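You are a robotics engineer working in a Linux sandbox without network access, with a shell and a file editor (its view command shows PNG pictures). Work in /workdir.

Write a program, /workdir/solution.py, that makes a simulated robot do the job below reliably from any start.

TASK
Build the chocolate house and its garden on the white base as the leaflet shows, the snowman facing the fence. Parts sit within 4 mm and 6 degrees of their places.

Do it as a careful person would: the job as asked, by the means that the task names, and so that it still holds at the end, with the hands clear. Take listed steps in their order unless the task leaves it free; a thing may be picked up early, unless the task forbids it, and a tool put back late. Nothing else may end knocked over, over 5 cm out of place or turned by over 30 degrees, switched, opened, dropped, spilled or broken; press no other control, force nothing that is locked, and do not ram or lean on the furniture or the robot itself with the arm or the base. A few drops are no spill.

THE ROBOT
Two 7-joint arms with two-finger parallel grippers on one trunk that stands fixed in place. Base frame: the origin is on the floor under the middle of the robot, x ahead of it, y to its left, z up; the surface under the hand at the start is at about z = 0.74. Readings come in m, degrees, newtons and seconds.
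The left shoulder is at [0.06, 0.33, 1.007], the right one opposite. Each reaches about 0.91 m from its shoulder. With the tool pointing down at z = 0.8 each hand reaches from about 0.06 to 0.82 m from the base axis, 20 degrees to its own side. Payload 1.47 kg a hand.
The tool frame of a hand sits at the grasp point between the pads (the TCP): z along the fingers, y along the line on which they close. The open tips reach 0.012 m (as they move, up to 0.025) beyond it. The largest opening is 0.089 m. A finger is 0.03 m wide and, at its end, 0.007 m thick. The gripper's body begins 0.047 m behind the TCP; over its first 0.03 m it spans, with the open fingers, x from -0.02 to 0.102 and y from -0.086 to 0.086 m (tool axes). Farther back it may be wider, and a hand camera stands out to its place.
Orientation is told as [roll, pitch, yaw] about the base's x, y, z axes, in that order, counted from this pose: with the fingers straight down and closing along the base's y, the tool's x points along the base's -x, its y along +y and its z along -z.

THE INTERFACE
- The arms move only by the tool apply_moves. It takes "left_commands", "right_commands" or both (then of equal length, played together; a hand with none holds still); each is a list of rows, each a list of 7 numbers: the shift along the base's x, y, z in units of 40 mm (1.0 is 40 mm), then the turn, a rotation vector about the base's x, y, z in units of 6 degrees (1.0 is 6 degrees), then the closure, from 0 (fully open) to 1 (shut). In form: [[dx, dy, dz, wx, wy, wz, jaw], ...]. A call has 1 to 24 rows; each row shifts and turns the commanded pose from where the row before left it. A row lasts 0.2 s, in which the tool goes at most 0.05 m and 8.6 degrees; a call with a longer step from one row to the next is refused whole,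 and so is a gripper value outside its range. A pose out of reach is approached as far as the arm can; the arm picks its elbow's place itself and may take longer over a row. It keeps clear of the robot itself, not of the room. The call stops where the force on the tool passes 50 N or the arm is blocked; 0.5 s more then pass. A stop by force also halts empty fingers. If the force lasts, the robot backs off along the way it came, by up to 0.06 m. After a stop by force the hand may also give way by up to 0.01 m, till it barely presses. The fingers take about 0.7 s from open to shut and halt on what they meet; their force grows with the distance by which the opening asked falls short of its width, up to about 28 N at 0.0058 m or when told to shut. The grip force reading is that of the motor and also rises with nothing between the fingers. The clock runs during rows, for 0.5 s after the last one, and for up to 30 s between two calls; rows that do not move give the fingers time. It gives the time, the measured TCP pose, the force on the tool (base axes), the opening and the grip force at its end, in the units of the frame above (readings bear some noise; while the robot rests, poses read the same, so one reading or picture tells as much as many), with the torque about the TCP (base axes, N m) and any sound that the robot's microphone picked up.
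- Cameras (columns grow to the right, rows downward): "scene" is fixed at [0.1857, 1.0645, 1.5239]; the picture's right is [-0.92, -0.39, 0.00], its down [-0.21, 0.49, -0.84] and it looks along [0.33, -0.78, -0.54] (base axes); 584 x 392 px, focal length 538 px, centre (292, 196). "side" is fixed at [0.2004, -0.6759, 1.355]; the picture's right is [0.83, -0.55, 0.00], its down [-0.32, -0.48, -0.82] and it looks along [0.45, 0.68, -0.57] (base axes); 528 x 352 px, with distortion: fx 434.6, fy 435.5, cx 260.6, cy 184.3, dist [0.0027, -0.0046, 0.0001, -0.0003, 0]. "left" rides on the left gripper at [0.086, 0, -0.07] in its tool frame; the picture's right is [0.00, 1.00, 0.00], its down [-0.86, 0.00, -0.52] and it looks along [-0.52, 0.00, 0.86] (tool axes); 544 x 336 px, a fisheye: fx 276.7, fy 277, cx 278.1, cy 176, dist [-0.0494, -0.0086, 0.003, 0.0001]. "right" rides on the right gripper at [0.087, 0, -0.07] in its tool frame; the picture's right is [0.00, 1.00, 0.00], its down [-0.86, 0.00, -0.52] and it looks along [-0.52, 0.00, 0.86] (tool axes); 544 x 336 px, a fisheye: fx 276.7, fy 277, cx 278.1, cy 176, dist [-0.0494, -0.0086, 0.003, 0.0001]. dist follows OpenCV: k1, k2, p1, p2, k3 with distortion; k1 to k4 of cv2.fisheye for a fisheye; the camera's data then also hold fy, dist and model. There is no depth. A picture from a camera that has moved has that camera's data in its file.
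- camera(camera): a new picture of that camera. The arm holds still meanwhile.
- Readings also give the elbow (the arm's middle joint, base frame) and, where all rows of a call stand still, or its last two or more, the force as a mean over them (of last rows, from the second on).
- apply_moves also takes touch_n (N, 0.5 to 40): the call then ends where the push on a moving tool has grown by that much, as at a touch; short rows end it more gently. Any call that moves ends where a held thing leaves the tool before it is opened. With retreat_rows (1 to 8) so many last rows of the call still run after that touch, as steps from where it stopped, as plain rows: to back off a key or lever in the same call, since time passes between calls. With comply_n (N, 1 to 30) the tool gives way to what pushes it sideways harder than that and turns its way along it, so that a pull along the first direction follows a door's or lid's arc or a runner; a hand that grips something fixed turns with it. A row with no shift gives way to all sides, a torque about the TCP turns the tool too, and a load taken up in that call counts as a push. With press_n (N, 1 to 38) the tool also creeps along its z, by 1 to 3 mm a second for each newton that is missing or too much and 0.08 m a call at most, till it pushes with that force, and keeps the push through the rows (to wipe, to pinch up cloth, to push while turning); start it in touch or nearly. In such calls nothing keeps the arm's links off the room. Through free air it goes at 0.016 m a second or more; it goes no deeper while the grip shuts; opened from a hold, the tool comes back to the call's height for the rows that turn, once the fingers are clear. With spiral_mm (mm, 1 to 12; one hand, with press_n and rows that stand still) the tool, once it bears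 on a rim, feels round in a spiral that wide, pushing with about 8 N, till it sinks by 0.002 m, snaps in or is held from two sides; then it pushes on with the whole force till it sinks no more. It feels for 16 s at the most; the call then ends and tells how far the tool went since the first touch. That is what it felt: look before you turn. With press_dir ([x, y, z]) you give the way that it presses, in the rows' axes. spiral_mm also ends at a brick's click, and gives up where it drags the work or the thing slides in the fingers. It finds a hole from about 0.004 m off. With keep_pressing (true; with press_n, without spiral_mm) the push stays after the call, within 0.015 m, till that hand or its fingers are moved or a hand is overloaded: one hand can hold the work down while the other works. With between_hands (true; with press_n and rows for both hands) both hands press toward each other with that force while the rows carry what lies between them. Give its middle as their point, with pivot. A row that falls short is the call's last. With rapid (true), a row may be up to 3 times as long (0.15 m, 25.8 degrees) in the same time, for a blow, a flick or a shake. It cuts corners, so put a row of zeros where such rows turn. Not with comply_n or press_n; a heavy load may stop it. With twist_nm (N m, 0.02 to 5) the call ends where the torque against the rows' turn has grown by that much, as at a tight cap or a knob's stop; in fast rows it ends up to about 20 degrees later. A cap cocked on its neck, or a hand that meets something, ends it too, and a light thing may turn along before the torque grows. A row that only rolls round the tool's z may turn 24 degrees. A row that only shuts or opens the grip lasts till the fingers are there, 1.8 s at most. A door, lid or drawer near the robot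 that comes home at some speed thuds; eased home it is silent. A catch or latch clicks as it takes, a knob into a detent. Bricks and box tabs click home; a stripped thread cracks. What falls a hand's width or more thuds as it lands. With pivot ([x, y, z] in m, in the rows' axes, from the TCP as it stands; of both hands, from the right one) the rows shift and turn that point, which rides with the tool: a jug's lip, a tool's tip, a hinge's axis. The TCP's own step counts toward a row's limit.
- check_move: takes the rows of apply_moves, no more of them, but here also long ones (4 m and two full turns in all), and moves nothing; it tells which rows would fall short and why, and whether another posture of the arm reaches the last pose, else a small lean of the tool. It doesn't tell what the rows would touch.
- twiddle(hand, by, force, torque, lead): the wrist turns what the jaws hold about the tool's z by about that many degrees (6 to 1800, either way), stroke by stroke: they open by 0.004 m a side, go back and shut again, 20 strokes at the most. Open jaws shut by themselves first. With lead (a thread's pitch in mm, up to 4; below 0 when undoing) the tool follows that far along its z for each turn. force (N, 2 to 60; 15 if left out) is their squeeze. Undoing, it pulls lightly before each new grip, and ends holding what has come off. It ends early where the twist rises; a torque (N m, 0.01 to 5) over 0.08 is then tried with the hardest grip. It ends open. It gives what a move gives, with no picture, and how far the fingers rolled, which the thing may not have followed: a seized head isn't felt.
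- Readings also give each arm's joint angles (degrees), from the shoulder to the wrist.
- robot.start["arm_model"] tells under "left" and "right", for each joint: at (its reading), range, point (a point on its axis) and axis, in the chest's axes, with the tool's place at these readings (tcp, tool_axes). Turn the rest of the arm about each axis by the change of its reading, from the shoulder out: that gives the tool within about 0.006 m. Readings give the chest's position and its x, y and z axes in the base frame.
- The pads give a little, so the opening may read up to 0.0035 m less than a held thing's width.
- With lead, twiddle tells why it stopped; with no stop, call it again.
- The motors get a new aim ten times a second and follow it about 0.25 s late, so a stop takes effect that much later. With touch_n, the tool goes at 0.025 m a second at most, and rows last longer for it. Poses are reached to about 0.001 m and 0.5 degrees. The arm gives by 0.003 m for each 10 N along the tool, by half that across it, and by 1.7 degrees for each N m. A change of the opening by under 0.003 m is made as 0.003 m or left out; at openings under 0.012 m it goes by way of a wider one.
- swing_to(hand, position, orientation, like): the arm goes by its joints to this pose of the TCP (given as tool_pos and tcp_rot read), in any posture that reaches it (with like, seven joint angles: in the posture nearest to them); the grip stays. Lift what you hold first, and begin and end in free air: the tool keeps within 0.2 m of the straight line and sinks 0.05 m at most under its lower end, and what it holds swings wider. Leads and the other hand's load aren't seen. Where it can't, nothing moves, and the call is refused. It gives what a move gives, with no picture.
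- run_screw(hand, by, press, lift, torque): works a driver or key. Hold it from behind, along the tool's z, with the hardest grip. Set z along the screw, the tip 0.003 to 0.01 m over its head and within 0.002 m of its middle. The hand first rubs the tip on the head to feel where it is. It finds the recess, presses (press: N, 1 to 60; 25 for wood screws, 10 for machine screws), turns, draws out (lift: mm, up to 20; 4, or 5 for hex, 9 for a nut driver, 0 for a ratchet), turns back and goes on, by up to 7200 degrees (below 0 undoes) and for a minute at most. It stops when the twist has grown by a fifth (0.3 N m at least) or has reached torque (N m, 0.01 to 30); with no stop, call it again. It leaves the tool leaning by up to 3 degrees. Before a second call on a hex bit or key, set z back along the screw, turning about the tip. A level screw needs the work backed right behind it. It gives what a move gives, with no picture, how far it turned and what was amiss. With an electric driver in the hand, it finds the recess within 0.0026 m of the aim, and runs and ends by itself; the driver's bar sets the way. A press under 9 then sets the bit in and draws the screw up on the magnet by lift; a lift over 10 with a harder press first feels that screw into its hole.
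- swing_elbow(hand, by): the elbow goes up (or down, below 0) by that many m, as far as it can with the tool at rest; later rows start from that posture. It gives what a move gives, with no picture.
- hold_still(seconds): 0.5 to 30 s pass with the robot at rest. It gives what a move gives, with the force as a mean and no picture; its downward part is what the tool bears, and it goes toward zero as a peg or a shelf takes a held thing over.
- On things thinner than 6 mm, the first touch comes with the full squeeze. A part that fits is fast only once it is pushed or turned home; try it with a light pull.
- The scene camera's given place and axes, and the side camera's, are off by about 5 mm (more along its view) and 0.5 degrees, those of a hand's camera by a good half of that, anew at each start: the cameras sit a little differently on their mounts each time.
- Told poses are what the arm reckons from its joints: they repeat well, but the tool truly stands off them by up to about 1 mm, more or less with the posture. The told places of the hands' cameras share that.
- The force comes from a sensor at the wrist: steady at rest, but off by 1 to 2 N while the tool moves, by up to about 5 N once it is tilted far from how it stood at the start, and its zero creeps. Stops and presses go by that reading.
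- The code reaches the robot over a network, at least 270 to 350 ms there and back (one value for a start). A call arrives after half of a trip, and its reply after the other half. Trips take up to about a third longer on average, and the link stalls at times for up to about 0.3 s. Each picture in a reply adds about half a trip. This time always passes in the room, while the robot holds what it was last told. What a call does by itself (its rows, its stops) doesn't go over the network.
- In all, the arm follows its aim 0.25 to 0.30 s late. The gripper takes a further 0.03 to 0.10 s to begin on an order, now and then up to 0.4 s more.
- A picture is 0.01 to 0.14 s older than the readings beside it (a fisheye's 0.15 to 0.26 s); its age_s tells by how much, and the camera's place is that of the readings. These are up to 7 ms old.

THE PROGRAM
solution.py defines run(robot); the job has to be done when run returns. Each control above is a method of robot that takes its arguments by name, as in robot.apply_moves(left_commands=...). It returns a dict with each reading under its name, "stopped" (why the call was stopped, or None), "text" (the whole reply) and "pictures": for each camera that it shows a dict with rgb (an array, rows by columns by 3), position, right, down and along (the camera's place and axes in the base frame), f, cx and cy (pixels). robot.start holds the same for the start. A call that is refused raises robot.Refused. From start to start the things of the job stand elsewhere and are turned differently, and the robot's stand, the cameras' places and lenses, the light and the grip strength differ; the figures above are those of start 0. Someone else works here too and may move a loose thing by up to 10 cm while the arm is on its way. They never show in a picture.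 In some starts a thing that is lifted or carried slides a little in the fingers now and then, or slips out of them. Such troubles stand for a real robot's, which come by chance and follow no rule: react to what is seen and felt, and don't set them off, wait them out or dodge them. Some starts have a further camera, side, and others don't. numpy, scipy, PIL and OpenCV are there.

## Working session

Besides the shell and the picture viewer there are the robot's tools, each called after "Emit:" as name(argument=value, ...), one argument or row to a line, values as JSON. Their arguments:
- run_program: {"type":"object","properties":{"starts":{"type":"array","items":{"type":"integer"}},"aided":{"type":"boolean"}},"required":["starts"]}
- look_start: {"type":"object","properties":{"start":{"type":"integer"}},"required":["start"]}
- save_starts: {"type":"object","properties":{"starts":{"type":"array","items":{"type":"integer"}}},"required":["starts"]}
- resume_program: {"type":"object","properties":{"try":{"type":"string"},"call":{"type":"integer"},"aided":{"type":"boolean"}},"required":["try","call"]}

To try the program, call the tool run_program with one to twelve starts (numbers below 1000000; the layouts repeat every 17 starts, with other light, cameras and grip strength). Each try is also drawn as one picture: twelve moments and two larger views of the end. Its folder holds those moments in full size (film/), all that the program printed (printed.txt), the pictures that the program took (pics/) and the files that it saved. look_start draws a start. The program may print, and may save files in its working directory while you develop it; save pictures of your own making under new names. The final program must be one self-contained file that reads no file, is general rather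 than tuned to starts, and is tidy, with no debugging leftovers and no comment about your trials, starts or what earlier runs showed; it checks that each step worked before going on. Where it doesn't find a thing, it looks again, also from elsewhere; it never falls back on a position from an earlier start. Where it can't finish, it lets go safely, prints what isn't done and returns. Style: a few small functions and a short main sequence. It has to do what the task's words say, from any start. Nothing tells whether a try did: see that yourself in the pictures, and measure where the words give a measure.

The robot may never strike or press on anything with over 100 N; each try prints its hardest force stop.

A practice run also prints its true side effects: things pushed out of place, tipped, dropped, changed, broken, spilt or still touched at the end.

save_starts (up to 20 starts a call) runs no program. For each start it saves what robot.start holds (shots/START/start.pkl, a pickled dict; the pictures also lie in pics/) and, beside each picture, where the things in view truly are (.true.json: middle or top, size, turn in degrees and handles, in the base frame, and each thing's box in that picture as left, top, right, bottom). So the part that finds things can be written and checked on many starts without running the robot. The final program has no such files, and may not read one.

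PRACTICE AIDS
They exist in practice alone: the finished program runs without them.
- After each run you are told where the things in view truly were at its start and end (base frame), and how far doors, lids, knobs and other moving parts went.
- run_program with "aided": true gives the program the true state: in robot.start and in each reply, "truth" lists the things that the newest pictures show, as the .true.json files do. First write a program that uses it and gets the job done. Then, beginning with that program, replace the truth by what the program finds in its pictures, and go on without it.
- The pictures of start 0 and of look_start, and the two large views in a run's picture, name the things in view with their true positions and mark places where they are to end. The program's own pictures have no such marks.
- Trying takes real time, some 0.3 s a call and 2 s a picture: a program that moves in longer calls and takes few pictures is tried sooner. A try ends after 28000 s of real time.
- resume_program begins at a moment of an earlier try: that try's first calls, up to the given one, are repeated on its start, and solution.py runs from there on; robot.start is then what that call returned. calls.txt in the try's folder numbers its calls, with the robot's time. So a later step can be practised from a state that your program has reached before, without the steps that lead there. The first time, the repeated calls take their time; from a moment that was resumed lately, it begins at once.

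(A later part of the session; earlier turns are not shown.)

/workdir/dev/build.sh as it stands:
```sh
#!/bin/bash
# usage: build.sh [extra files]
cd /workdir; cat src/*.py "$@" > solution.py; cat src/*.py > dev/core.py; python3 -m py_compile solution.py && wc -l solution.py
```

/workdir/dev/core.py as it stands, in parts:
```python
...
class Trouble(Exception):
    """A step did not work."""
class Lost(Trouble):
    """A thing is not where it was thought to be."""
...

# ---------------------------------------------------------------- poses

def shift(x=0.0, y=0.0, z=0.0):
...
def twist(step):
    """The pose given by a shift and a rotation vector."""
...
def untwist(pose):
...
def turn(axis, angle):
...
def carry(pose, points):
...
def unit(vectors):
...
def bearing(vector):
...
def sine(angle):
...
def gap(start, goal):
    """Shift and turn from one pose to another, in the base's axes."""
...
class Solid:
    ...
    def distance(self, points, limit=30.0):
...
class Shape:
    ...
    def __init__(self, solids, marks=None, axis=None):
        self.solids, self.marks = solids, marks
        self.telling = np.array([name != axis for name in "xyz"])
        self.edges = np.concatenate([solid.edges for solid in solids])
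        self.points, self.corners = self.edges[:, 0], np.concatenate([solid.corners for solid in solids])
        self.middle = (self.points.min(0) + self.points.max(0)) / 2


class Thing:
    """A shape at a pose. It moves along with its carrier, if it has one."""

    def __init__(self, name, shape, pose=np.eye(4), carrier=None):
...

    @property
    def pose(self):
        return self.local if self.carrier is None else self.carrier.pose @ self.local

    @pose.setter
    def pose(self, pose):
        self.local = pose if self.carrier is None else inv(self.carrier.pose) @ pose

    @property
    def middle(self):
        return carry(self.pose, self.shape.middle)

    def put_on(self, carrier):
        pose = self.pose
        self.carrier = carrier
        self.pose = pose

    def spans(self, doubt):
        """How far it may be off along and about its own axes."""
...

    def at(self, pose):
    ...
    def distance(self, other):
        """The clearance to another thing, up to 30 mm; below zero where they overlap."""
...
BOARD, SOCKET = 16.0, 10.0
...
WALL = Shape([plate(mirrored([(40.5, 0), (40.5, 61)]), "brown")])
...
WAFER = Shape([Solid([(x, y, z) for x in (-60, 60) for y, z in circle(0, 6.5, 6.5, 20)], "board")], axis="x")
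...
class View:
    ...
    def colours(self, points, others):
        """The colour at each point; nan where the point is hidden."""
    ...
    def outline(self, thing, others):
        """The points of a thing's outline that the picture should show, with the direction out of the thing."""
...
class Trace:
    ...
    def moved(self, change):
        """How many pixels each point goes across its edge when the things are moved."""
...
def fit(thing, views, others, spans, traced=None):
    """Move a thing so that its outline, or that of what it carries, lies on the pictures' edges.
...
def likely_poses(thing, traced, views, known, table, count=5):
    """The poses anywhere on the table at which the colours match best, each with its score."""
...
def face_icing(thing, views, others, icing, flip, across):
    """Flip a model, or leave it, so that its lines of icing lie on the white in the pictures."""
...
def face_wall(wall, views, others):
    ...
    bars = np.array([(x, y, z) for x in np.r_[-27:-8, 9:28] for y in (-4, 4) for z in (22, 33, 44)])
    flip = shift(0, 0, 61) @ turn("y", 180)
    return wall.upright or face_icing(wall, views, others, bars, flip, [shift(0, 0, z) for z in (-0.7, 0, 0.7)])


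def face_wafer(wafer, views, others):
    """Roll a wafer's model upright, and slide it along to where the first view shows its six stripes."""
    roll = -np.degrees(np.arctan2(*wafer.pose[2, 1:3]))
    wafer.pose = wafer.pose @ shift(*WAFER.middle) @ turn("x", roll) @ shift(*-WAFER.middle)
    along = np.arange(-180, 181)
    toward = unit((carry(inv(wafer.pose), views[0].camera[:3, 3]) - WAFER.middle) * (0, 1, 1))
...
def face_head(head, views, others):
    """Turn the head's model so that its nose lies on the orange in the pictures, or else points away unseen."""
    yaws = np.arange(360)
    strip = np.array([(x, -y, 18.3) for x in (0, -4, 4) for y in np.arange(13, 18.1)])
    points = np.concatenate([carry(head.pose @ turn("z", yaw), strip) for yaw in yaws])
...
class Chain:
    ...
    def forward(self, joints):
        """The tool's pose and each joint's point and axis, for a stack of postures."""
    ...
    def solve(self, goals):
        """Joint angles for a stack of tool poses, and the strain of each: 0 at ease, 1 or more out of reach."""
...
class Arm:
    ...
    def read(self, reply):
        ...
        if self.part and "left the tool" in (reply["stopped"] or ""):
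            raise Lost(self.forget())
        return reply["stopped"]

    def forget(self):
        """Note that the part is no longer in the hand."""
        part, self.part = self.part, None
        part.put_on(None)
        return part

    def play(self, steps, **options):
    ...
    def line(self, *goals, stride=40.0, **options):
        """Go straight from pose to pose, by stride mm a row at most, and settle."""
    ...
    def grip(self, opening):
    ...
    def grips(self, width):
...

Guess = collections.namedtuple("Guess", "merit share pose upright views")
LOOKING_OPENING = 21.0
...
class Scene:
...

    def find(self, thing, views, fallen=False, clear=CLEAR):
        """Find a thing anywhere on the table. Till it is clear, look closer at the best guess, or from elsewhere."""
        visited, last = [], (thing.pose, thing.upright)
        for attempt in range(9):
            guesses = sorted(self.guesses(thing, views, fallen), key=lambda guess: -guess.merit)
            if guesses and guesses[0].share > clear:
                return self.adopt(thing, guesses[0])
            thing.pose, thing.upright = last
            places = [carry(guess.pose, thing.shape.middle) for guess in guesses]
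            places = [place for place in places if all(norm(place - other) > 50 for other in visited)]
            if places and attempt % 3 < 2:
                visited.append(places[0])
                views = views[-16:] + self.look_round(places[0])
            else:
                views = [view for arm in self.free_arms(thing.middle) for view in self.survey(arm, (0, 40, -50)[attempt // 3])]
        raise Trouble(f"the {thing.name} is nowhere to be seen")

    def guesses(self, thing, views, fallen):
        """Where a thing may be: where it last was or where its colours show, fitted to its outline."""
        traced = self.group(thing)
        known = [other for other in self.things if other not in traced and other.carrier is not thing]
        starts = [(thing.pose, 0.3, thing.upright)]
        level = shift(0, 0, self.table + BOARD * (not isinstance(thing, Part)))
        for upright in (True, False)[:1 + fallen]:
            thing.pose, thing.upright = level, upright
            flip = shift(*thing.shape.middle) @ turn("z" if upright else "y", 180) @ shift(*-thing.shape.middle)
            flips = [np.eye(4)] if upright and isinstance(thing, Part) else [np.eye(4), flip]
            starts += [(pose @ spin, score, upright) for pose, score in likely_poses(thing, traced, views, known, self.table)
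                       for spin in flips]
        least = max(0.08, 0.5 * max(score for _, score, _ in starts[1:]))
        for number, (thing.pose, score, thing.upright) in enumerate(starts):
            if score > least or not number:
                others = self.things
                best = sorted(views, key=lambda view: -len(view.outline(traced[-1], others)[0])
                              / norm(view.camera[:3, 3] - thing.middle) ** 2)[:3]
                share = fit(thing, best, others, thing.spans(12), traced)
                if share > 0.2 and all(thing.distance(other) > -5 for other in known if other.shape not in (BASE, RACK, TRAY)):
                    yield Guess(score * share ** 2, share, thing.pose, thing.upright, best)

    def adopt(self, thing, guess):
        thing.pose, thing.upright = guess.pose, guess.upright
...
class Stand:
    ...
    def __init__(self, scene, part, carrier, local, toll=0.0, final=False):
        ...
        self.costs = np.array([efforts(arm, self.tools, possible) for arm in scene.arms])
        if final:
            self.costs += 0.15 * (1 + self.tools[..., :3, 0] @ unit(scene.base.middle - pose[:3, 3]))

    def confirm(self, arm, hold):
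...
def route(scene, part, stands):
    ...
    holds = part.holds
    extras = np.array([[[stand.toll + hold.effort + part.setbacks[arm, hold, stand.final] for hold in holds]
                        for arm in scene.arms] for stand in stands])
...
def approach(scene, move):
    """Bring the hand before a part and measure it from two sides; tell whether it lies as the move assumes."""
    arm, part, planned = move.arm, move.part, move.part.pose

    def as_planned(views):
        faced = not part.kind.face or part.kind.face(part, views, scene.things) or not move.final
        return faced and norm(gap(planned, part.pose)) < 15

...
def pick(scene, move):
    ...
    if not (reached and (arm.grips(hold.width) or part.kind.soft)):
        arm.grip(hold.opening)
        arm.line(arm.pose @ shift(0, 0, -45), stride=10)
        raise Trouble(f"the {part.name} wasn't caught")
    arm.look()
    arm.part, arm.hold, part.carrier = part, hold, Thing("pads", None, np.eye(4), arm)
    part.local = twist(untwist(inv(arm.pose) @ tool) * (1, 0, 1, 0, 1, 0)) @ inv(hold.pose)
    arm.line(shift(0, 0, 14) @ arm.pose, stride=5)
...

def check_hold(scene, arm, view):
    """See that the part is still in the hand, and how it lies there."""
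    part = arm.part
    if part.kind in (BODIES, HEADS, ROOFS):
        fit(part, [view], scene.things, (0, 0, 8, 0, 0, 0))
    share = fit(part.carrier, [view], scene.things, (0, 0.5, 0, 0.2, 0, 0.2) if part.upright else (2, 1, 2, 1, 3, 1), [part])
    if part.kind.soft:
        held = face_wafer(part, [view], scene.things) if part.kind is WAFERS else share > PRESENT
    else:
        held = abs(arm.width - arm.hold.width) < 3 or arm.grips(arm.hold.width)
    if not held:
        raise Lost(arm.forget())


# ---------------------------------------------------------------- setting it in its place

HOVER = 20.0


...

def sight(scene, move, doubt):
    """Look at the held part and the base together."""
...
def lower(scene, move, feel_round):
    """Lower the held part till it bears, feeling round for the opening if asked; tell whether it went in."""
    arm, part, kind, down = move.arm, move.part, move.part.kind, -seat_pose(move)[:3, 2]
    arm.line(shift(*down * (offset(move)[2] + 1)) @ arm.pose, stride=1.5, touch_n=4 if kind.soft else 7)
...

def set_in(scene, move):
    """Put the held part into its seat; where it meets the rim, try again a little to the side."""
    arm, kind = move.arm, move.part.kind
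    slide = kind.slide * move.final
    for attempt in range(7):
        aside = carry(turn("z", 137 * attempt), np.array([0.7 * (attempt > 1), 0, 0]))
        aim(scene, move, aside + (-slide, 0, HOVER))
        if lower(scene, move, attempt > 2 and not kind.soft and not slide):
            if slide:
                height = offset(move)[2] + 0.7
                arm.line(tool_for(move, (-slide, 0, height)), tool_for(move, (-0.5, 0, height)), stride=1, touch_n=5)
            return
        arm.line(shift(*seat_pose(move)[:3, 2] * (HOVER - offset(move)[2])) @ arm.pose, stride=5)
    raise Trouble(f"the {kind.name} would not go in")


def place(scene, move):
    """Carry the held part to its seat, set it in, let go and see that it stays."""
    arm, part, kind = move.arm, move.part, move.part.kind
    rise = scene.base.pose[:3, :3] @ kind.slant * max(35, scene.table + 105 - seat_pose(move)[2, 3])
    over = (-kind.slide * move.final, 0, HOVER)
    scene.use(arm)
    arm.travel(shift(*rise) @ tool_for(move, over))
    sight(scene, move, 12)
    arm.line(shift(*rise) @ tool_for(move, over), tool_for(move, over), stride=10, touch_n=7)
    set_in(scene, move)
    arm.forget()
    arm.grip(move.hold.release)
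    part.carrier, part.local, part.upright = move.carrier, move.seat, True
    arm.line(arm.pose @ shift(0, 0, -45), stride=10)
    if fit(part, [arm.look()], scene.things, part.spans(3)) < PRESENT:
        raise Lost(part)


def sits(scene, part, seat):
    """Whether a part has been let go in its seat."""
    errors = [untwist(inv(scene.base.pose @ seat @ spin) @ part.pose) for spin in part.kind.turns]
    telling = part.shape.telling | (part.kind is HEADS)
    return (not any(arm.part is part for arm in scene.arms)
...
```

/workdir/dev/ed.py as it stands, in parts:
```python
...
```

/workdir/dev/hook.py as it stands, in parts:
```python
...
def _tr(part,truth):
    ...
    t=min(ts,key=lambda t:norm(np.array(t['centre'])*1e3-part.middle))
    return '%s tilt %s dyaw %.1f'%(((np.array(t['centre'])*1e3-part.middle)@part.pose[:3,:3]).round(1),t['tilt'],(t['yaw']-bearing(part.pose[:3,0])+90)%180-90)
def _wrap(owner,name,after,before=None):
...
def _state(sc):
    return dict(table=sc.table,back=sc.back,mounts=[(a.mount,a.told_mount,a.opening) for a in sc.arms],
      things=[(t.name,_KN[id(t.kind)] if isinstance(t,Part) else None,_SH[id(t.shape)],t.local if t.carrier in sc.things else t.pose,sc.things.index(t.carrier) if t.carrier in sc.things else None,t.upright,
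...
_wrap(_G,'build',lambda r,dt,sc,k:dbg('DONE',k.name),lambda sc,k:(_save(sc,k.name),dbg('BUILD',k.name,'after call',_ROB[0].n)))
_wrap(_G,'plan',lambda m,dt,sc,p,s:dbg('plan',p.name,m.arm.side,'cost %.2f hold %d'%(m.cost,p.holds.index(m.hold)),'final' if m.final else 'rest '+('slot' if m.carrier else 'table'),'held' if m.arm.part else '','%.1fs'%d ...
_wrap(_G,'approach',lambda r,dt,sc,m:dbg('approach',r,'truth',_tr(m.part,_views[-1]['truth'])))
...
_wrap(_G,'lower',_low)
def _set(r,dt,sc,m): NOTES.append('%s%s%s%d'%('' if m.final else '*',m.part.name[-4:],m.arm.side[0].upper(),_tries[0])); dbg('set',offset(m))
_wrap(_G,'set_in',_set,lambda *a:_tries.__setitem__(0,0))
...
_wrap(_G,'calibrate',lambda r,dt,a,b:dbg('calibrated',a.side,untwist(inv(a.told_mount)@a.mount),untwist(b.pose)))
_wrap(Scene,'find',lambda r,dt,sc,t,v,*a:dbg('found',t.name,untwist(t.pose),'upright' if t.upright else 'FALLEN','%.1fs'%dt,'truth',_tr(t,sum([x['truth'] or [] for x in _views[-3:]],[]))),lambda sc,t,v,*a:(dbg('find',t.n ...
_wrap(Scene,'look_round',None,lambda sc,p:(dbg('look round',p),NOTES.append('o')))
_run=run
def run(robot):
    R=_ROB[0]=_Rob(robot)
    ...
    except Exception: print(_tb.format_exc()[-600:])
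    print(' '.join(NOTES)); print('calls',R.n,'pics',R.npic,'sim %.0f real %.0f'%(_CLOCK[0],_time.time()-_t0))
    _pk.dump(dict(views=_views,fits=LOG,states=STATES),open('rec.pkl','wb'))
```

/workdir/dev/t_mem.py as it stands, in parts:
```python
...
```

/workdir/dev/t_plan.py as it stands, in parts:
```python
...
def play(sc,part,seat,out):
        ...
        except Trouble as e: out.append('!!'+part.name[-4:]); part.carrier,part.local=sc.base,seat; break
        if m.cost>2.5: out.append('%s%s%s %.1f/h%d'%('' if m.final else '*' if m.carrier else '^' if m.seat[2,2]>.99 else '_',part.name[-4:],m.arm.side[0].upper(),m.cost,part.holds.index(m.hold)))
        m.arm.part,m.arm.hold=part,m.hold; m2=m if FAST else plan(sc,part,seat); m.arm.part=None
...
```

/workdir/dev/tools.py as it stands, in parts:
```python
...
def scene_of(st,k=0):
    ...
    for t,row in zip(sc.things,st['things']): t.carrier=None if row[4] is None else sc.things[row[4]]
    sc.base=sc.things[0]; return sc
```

```bash
cd /workdir; dev/py - <<'E'
from ed import *
# geometry
sub('a_geometry','''        self.solids, self.marks = solids, marks
''','''        self.solids, self.marks, self.axis = solids, marks, axis
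''')
between('a_geometry','    @property\n    def middle','    def spans','''    @property
    def state(self):
        return self.carrier, self.local, self.upright

    @state.setter
    def state(self, state):
        self.carrier, self.local, self.upright = state

    @property
    def middle(self):
        return carry(self.pose, self.shape.middle)

    def put_on(self, carrier):
        pose = self.pose
        self.carrier = carrier
        self.pose = pose

''')
sub('a_geometry','''        self.middle = (self.points.min(0) + self.points.max(0)) / 2
''','''        self.middle = (self.points.min(0) + self.points.max(0)) / 2

    def spin(self, rotation):
        """A rotation, made about the shape's middle."""
        return shift(*self.middle) @ rotation @ shift(*-self.middle)
''')
sub('c_vision','''    """Roll a wafer's model upright, and slide it along to where the first view shows its six stripes."""
    roll = -np.degrees(np.arctan2(*wafer.pose[2, 1:3]))
    wafer.pose = wafer.pose @ shift(*WAFER.middle) @ turn("x", roll) @ shift(*-WAFER.middle)
''','''    """Slide a wafer's model along to where the first view shows its six stripes."""
''')
sub('c_vision','''    flip = shift(0, 0, 61) @ turn("y", 180)
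    return wall.upright or face_icing(wall, views, others, bars, flip, [shift(0, 0, z) for z in (-0.7, 0, 0.7)])
''','''    slips = [shift(0, 0, z) for z in (-0.7, 0, 0.7)]
    return wall.upright or face_icing(wall, views, others, bars, WALL.spin(turn("y", 180)), slips)
''')
sub('c_vision','''    yaws = np.arange(360)
    strip''','''    if not head.upright:
        return False
    yaws = np.arange(360)
    strip''')
# arm
sub('d_arm','''            raise Lost(self.forget())
        return reply["stopped"]

    def forget(self):
        """Note that the part is no longer in the hand."""
        part, self.part = self.part, None
        part.put_on(None)
        return part
''','''            raise Lost(self.release())
        return reply["stopped"]

    def release(self):
        """Let go of the part, and return it."""
        part, self.part = self.part, None
        part.put_on(None)
        self.draw_back(self.hold.release)
        return part

    def draw_back(self, opening):
        self.grip(opening)
        self.line(self.pose @ shift(0, 0, -45), stride=10)
''')
# scene
sub('f_scene','"merit share pose upright views"','"merit share state views"')
between('f_scene','    def find(self',None,'''    def find(self, thing, views, fallen=False, clear=CLEAR):
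        """Find a thing anywhere on the table. Till it is clear, look closer at the best guess, or from elsewhere."""
        visited, last = [], thing.state
        for attempt in range(9):
            guesses = sorted(self.guesses(thing, views, fallen), key=lambda guess: -guess.merit)
            if guesses and guesses[0].share > clear:
                return self.adopt(thing, guesses[0])
            thing.state = last
            places = [guess.place for guess in guesses if all(norm(guess.place - other) > 50 for other in visited)]
            if places and attempt % 3 < 2:
                visited.append(places[0])
                views = views[-16:] + self.look_round(places[0])
            else:
                views = [view for arm in self.free_arms(thing.middle) for view in self.survey(arm, (0, 40, -50)[attempt // 3])]
        raise Trouble(f"the {thing.name} is nowhere to be seen")

    def leads(self, thing, views, known, fallen):
        """States to start a search from, each with a score: where a thing was, may have dropped in or shows its colours."""
        likely, coloured = [thing.state], []
        if fallen:
            sockets = self.slots(thing.kind) + [(self.base, seat) for seat in thing.kind.seats]
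            likely += [thing.origin or thing.state] + [(board, slot, True) for board, slot in sockets]
        for upright in (True, False)[:1 + fallen]:
            thing.state = None, shift(0, 0, self.table + BOARD * (thing in self.boards)), upright
            flips = [np.eye(4)] + [thing.shape.spin(turn("z" if upright else "x", 180))] * (not upright or thing in self.boards)
            coloured += [((None, pose @ flip, upright), score) for pose, score in
                         likely_poses(thing, self.group(thing), views, known, self.table) for flip in flips]
        least = max(0.08, 0.5 * max(score for _, score in coloured))
        return [(state, 0.3) for state in likely] + [lead for lead in coloured if lead[1] > least]

    def guesses(self, thing, views, fallen):
        """Where a thing may be, by fitting its outline. It must rest on something, and not lie within another part."""
        traced = self.group(thing)
        known = [other for other in self.things if other not in traced and other.carrier is not thing]
        for thing.state, score in self.leads(thing, views, known, fallen):
            best = sorted(views, key=lambda view: -len(view.outline(traced[-1], self.things)[0])
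                          / norm(view.camera[:3, 3] - thing.middle) ** 2)[:3]
            share = fit(thing, best, self.things, thing.spans(12), traced)
            rooms = {other: thing.distance(other) for other in known + self.bounds()[:1]}
            if share > 0.2 and min(rooms.values()) < 6 and all(rooms[other] > -5 for other in rooms.keys() - self.boards):
                yield Guess(score * share ** 2, share, thing.state, thing.middle, best)

    def adopt(self, thing, guess):
        thing.state = guess.state
        self.settle(thing)
        if isinstance(thing, Part) and thing.kind.face:
            thing.kind.face(thing, guess.views, self.things)
        self.back = max(self.back, carry(thing.pose, thing.shape.points)[:, 0].max())

    def settle(self, thing):
        """Level the model of a fallen thing where it is nearly level, and let it down onto the table or a board."""
        if thing.upright:
            return
        if thing.shape.axis:
            _, first, second = np.roll(thing.pose[2, :3], -"xyz".index(thing.shape.axis))
            thing.pose = thing.pose @ thing.shape.spin(turn(thing.shape.axis, bearing((second, -first))))
        up = thing.pose[2, :3]
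        level = unit(up * (abs(up) > sine(4)))
        thing.pose = thing.pose @ thing.shape.spin(twist(np.r_[0, 0, 0, np.degrees(np.cross(level, up))]))
        thing.upright = level[2] > 0.9999
        room = min(thing.distance(other) for other in self.boards + self.bounds()[:1])
        if abs(room) < 3 and not thing.upright:
            thing.pose = shift(0, 0, -room) @ thing.pose

    def find_again(self, thing):
        """Find a thing that has been moved, or has fallen. If it stood on a board, that may have been moved."""
        views = self.look_round(thing.middle)
        if thing.carrier:
            with contextlib.suppress(Trouble):
                self.find(thing.carrier, views)
                return self.measure(thing, self.look_round(thing.middle), 2)
            thing.put_on(None)
        self.find(thing, views, fallen=isinstance(thing, Part))

    def measure(self, thing, views, doubt):
        """Fit a thing, and the board under it, to close views."""
        root = thing.carrier or thing
        before = root.state, thing.state
        fit(root, views, self.things, root.spans(doubt), self.group(root))
        share = fit(root, views, self.things, root.spans(1).clip((1, 1, 1, 0, 0, 0)), self.group(root))
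        if thing is not root:
            share = fit(thing, views, self.things, thing.spans(1) * (1, 1, 1, 2, 2, 2))
        if share < PRESENT:
            root.state, thing.state = before
            raise Lost(thing)
        self.settle(thing)
''')
sub('f_scene','"merit share state views"','"merit share state place views"')
sub('g_plan','part.setbacks[arm, hold, stand.final]','part.setbacks[arm, hold, bool(stand.carrier)]')
sub('g_plan','''        if final:
            self.costs += ''','''        if final:
            self.costs[:, len(part.kind.holds):] += np.inf if part.kind is HEADS else 0
            self.costs += ''')
# job
sub('h_job','''    arm, part, planned = move.arm, move.part, move.part.pose
''','''    arm, part, planned = move.arm, move.part, move.part.pose
''')
sub('h_job','return faced and norm(gap(planned, part.pose)) < 15','return faced and move.hold in part.holds and norm(gap(planned, part.pose)) < 15')
sub('h_job','''        arm.grip(hold.opening)
        arm.line(arm.pose @ shift(0, 0, -45), stride=10)
''','''        arm.draw_back(hold.opening)
''')
sub('h_job','''    arm.part, arm.hold, part.carrier = part, hold, Thing("pads", None, np.eye(4), arm)
''','''    arm.part, arm.hold, part.origin = part, hold, part.state
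    part.carrier = Thing("pads", None, np.eye(4), arm)
''')
between('h_job','def check_hold','# ------','''def check_hold(scene, arm, view):
    """See that the part is still in the hand, and how it lies there."""
    part = arm.part
    if part.upright and part.kind in (BODIES, HEADS, ROOFS):
        others = [other for other in scene.things if other is not part]
        part.pose = max([part.at(part.pose @ shift(0, 0, -slid)) for slid in (0, 11)],
                        key=lambda guess: fit(guess, [view], others, (0, 0, 7, 0, 0, 0))).pose
    spans = (0, 0.5, 0, 0.2, 0, 0.2) if part.upright else (3, 1, 3, 3, 8, 3)
    share = fit(part.carrier, [view], scene.things, spans, [part])
    if part.kind.soft:
        held = face_wafer(part, [view], scene.things) if part.kind is WAFERS else share > PRESENT
    else:
        held = abs(arm.width - arm.hold.width) < 3 or arm.grips(arm.hold.width)
    if not held:
        raise Lost(arm.release())


''')
between('h_job','HOVER = ','def sight','''HOVER = 32.0


def seat_pose(move):
    return move.carrier.pose @ move.seat if move.carrier else move.seat


def seat_axes(move):
    """The axes along which a part is aimed and lowered."""
    return seat_pose(move)[:3, :3] if move.carrier else np.eye(3)


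def tool_for(move, place):
    """Where the tool must be for the held part to stand so far off its seat."""
    return shift(*seat_axes(move) @ place) @ seat_pose(move) @ inv(move.part.pose) @ move.arm.pose


def offset(move):
    """How far the part is shifted and turned off its seat."""
    return (gap(seat_pose(move), move.part.pose).reshape(2, 3) @ seat_axes(move)).ravel()


''')
sub('h_job','move.part.kind, -seat_pose(move)[:3, 2]','move.part.kind, -seat_axes(move)[:, 2]')
between('h_job','def set_in','def sits','''def set_in(scene, move):
    """Put the held part into its seat; where it bears too soon, try again a little to the side.

    A part that has slid in the fingers bears too soon as well: a touch on the rim, well aside, tells by how much."""
    arm, kind = move.arm, move.part.kind
    slide = kind.slide * move.final
    for attempt, (x, y) in enumerate([(0, 0), (0, 2.5), (0, 0), (0.7, 0.3), (-0.7, -0.3), (0, -2.5), (0, 0.7), (0, -0.7)]):
        aim(scene, move, (x, y, HOVER) if not slide else (-slide, 0, HOVER))
        if lower(scene, move, attempt > 2 and abs(y) < 1 and not kind.soft and not slide):
            if slide:
                height = offset(move)[2] + 0.7
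                arm.line(tool_for(move, (-slide, 0, height)), tool_for(move, (-0.5, 0, height)), stride=1, touch_n=5)
            return
        arm.line(shift(*seat_axes(move)[:, 2] * (HOVER - offset(move)[2])) @ arm.pose, stride=5)
    raise Trouble(f"the {kind.name} would not go in")


def place(scene, move):
    """Carry the held part to its seat, set it in, let go and see that it stays."""
    arm, part, kind = move.arm, move.part, move.part.kind
    rise = scene.base.pose[:3, :3] @ kind.slant * max(25, scene.table + 95 - seat_pose(move)[2, 3])
    over = (-kind.slide * move.final, 0, HOVER)
    scene.use(arm)
    arm.travel(shift(*rise) @ tool_for(move, over))
    sight(scene, move, 12)
    arm.line(shift(*rise) @ tool_for(move, over), tool_for(move, over), stride=10, touch_n=7)
    set_in(scene, move)
    arm.release()
    part.state = move.carrier, move.seat, bool(move.carrier) or move.seat[2, 2] > 0.99
    view = arm.look()
    if move.carrier:
        fit(move.carrier, [view], scene.things, move.carrier.spans(3))
    if fit(part, [view], scene.things, part.spans(3)) < PRESENT:
        raise Lost(part)
    scene.settle(part)


''')
between('h_job','def sits',None,'''def note_seat(scene, part):
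    """Note in which seat a part has been let go, if in any; tell whether it has."""
    telling = part.shape.telling | (part.kind is HEADS)
    for seat, spin in itertools.product(vacant(scene, part.kind), part.kind.turns):
        error = untwist(inv(scene.base.pose @ seat @ spin) @ part.pose)
        if norm(error[:3]) < 3.5 and norm(error[3:] * telling) < 5 and all(arm.part is not part for arm in scene.arms):
            part.put_on(scene.base)
            part.seat = seat
    return part.seat is not None


# ---------------------------------------------------------------- the job

def build(scene, kind):
    """Fill a vacant seat with a part of this kind. Tell whether that went smoothly."""
    part, seat = choose(scene, kind)
    for _ in range(24):
        if note_seat(scene, part):
            return not part.setbacks
        move = plan(scene, part, seat)
        attempt = move.arm, move.hold, bool(move.carrier)
        try:
            if move.arm.part:
                place(scene, move)
            elif approach(scene, move):
                pick(scene, move)
        except Lost as lost:
            part.setbacks[attempt] += 0.3
            scene.find_again(lost.thing)
        except Trouble:
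            part.setbacks[attempt] += 5 if move.arm.part else 1
    raise Trouble(f"the {part.name} would not go into its place")


def inspect(scene):
    """Look at the work from three sides, and find whatever has left its seat."""
    views = scene.look_round(scene.base.middle)
    fit(scene.base, views, scene.things, scene.base.spans(12))
    for part in [thing for thing in scene.things if isinstance(thing, Part) and thing.seat is not None]:
        others = [other for other in scene.things if other is not part]
        shown = sum(len(view.outline(part, others)[0]) for view in views)
        if shown > 40 and fit(part.at(part.pose), views, others, part.spans(2)) < 0.0:
            part.seat = None
            scene.find_again(part)
            note_seat(scene, part)


def unbuilt(scene):
    return [kind for kind in LEAFLET for _ in vacant(scene, kind)]


def withdraw(scene):
    """Set down whatever is still held, and take both hands away."""
    for arm in sorted(scene.arms, key=lambda arm: arm.pose[2, 3]):
        for rest in rests(scene, arm.part) if arm.part else []:
            move = route(scene, arm.part, [first_stand(scene, arm.part), rest]) if arm.part else NO_MOVE
            with contextlib.suppress(Trouble):
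                if move.arm:
                    place(scene, move)
        with contextlib.suppress(Trouble):
            arm.park()


def run(robot):
    scene = Scene(robot)
    try:
        scene.explore()
        for _ in range(30):
            if unbuilt(scene) and not (build(scene, unbuilt(scene)[0]) and unbuilt(scene)):
                inspect(scene)
    except Trouble as trouble:
        print(f"Stopped: {trouble}.")
    withdraw(scene)
    if unbuilt(scene):
        print("Not in place:", ", ".join(kind.name for kind in unbuilt(scene)))
''')
E
dev/build.sh; dev/py dev/t_mem.py | tail -6
```

```text
1525 solution.py
import 115
rec 160
views 208Traceback (most recent call last):
  File "/workdir/dev/t_mem.py", line 6, in <module>
    g=sorted(sc.guesses(t,views,False),key=lambda g:-g.merit); print(t.name,rss(),'%.1fs'%(time.process_time()-t0),untwist(g[0].pose),'%.2f %.2f'%g[0][:2],len(g))
                                                                                                                           ^^^^^^^^^
AttributeError: 'Guess' object has no attribute 'pose'
```

```bash
cd /workdir; dev/py - <<'E'
from ed import *
sub('dev/t_mem.py','untwist(g[0].pose)','untwist(g[0].state[1])')
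sub('dev/hook.py',"return dict(table=sc.table,","return dict(origins=[(None if not getattr(t,'origin',None) else (sc.things.index(t.origin[0]) if t.origin[0] else None,)+tuple(t.origin[1:])) for t in sc.things],table=sc.table,")
sub('dev/tools.py',"    sc.base=sc.things[0]; return sc","    for t,o in zip(sc.things,st.get('origins',[])):\n        if o: t.origin=(None if o[0] is None else sc.things[o[0]],)+o[1:]\n    sc.base=sc.things[0]; return sc")
sub('dev/hook.py',"'rest '+('slot' if m.carrier else 'table')","'rest '+('slot' if m.carrier else 'table' if m.seat[2,2]>.99 else 'lying')")
sub('dev/hook.py',"('' if m.final else '*',","('' if m.final else '*' if m.carrier else '^' if m.seat[2,2]>.99 else '_',")
sub('dev/hook.py',"lambda sc,t,v,*a:(dbg('find'","lambda sc,t,v,*a:(dbg('find'")
sub('dev/hook.py',"_run=run\n","_wrap(_G,'inspect',None,lambda sc:dbg('INSPECT'))\n_run=run\n")
sub('dev/hook.py',"sim %.0f real %.0f'%(_CLOCK[0],_time.time()-_t0))","sim %.0f real %.0f cpu %.0f'%(_CLOCK[0],_time.time()-_t0,_time.process_time()))")
sub('dev/hook.py',"return '%s tilt %s dyaw %.1f'%(((np.array(t['centre'])*1e3-part.middle)@part.pose[:3,:3]).round(1),t['tilt'],","return '%s tilt %s/%.0f dyaw %.1f'%(((np.array(t['centre'])*1e3-part.middle)@part.pose[:3,:3]).round(1),t['tilt'],np.degrees(np.arccos(part.pose[2,2].clip(-1,1))),")
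E
cat > dev/drop.py <<'E'


# ======== forced drops
_RNG=[None]; _PEND=[None]
_place0=place
def place(scene,move):
    if _PEND[0] is None: return _place0(scene,move)
    phase,_PEND[0]=_PEND[0],None; arm=move.arm; u=_RNG[0].uniform(); scene.use(arm)
    over=tool_for(move,(0,0,HOVER)); top=arm.aloft(over)
    if phase=='lift': arm.line(shift(0,0,u*100-40)@arm.pose)
    elif phase=='swing':
        way=arm.chain.forward(np.linspace(*arm.chain.solve([arm.aloft(arm.pose),top])[0],11))[0]; arm.travel(arm.aloft(way[int(u*10.99)]))
    else: arm.travel(shift(0,0,20+u*(top[2,3]-over[2,3]-20))@over)
    dbg('DROP',move.part.name,phase,move.part.middle); NOTES.append('\n  DROP-'+move.part.name[-4:]+'-'+phase)
    arm.grip(move.hold.opening); arm.robot.hold_still(seconds=1.0)
    raise Lost(arm.release())
def _seed(R): _RNG[0]=np.random.default_rng(int(abs(R.start['left_tool_pos'][0]*1e4+R.start['right_tool_pos'][1]*1e7))+SEED)
def _try(sc,kind,phase,budget=520):
    _PEND[0]=phase; _END[0]=_CLOCK[0]+budget
    try: build(sc,kind); NOTES.append('OK'); return True
    except Trouble as e:
        NOTES.append('FAIL'); dbg('FAIL',e); _END[0]=1e9; withdraw(sc); return False
_END=[1e9]; _plan0=plan
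def plan(*a):
    if _CLOCK[0]>_END[0]: raise Trouble('    out of time')
    return _plan0(*a)
E
cat > dev/x_quick.py <<'E'
SEED=1
def experiment(R):
    _seed(R); sc=Scene(R); sc.explore()
    pool=[GABLES,WALLS,DOORS,TREES,BODIES,STICKS,FENCES,ROOFS,WAFERS]
    kinds=[pool[i] for i in sorted(_RNG[0].choice(7,3,replace=False))]
    for k in kinds:
        ok=_try(sc,k,_RNG[0].choice(['swing','swing','descent']),400)
        if ok and k is BODIES: _try(sc,HEADS,'swing',400)
E
dev/build.sh dev/hook.py dev/drop.py dev/x_quick.py; dev/py dev/t_mem.py | tail -6
```

```text
1655 solution.py
rack 321 7.4s [593.67 379.54 756.14   0.     0.   -79.55] 0.21 0.68 9
tray 336 3.0s [ 571.19 -165.45  756.14   -0.     -0.    -90.57] 0.33 0.69 1
roof 336 1.5s [ 659.28   14.52  740.14   -0.     -0.   -173.01] 0.42 0.85 3
roof 336 1.2s [693.54 206.92 740.14   0.     0.     9.89] 0.24 0.65 2
snowman's body 336 1.6s [386.58 -46.63 740.14   0.     0.    83.79] 0.27 0.73 5
snowman's head 336 1.6s [ 588.8  -304.35  740.14    0.      0.    140.3 ] 0.26 0.66 5
```

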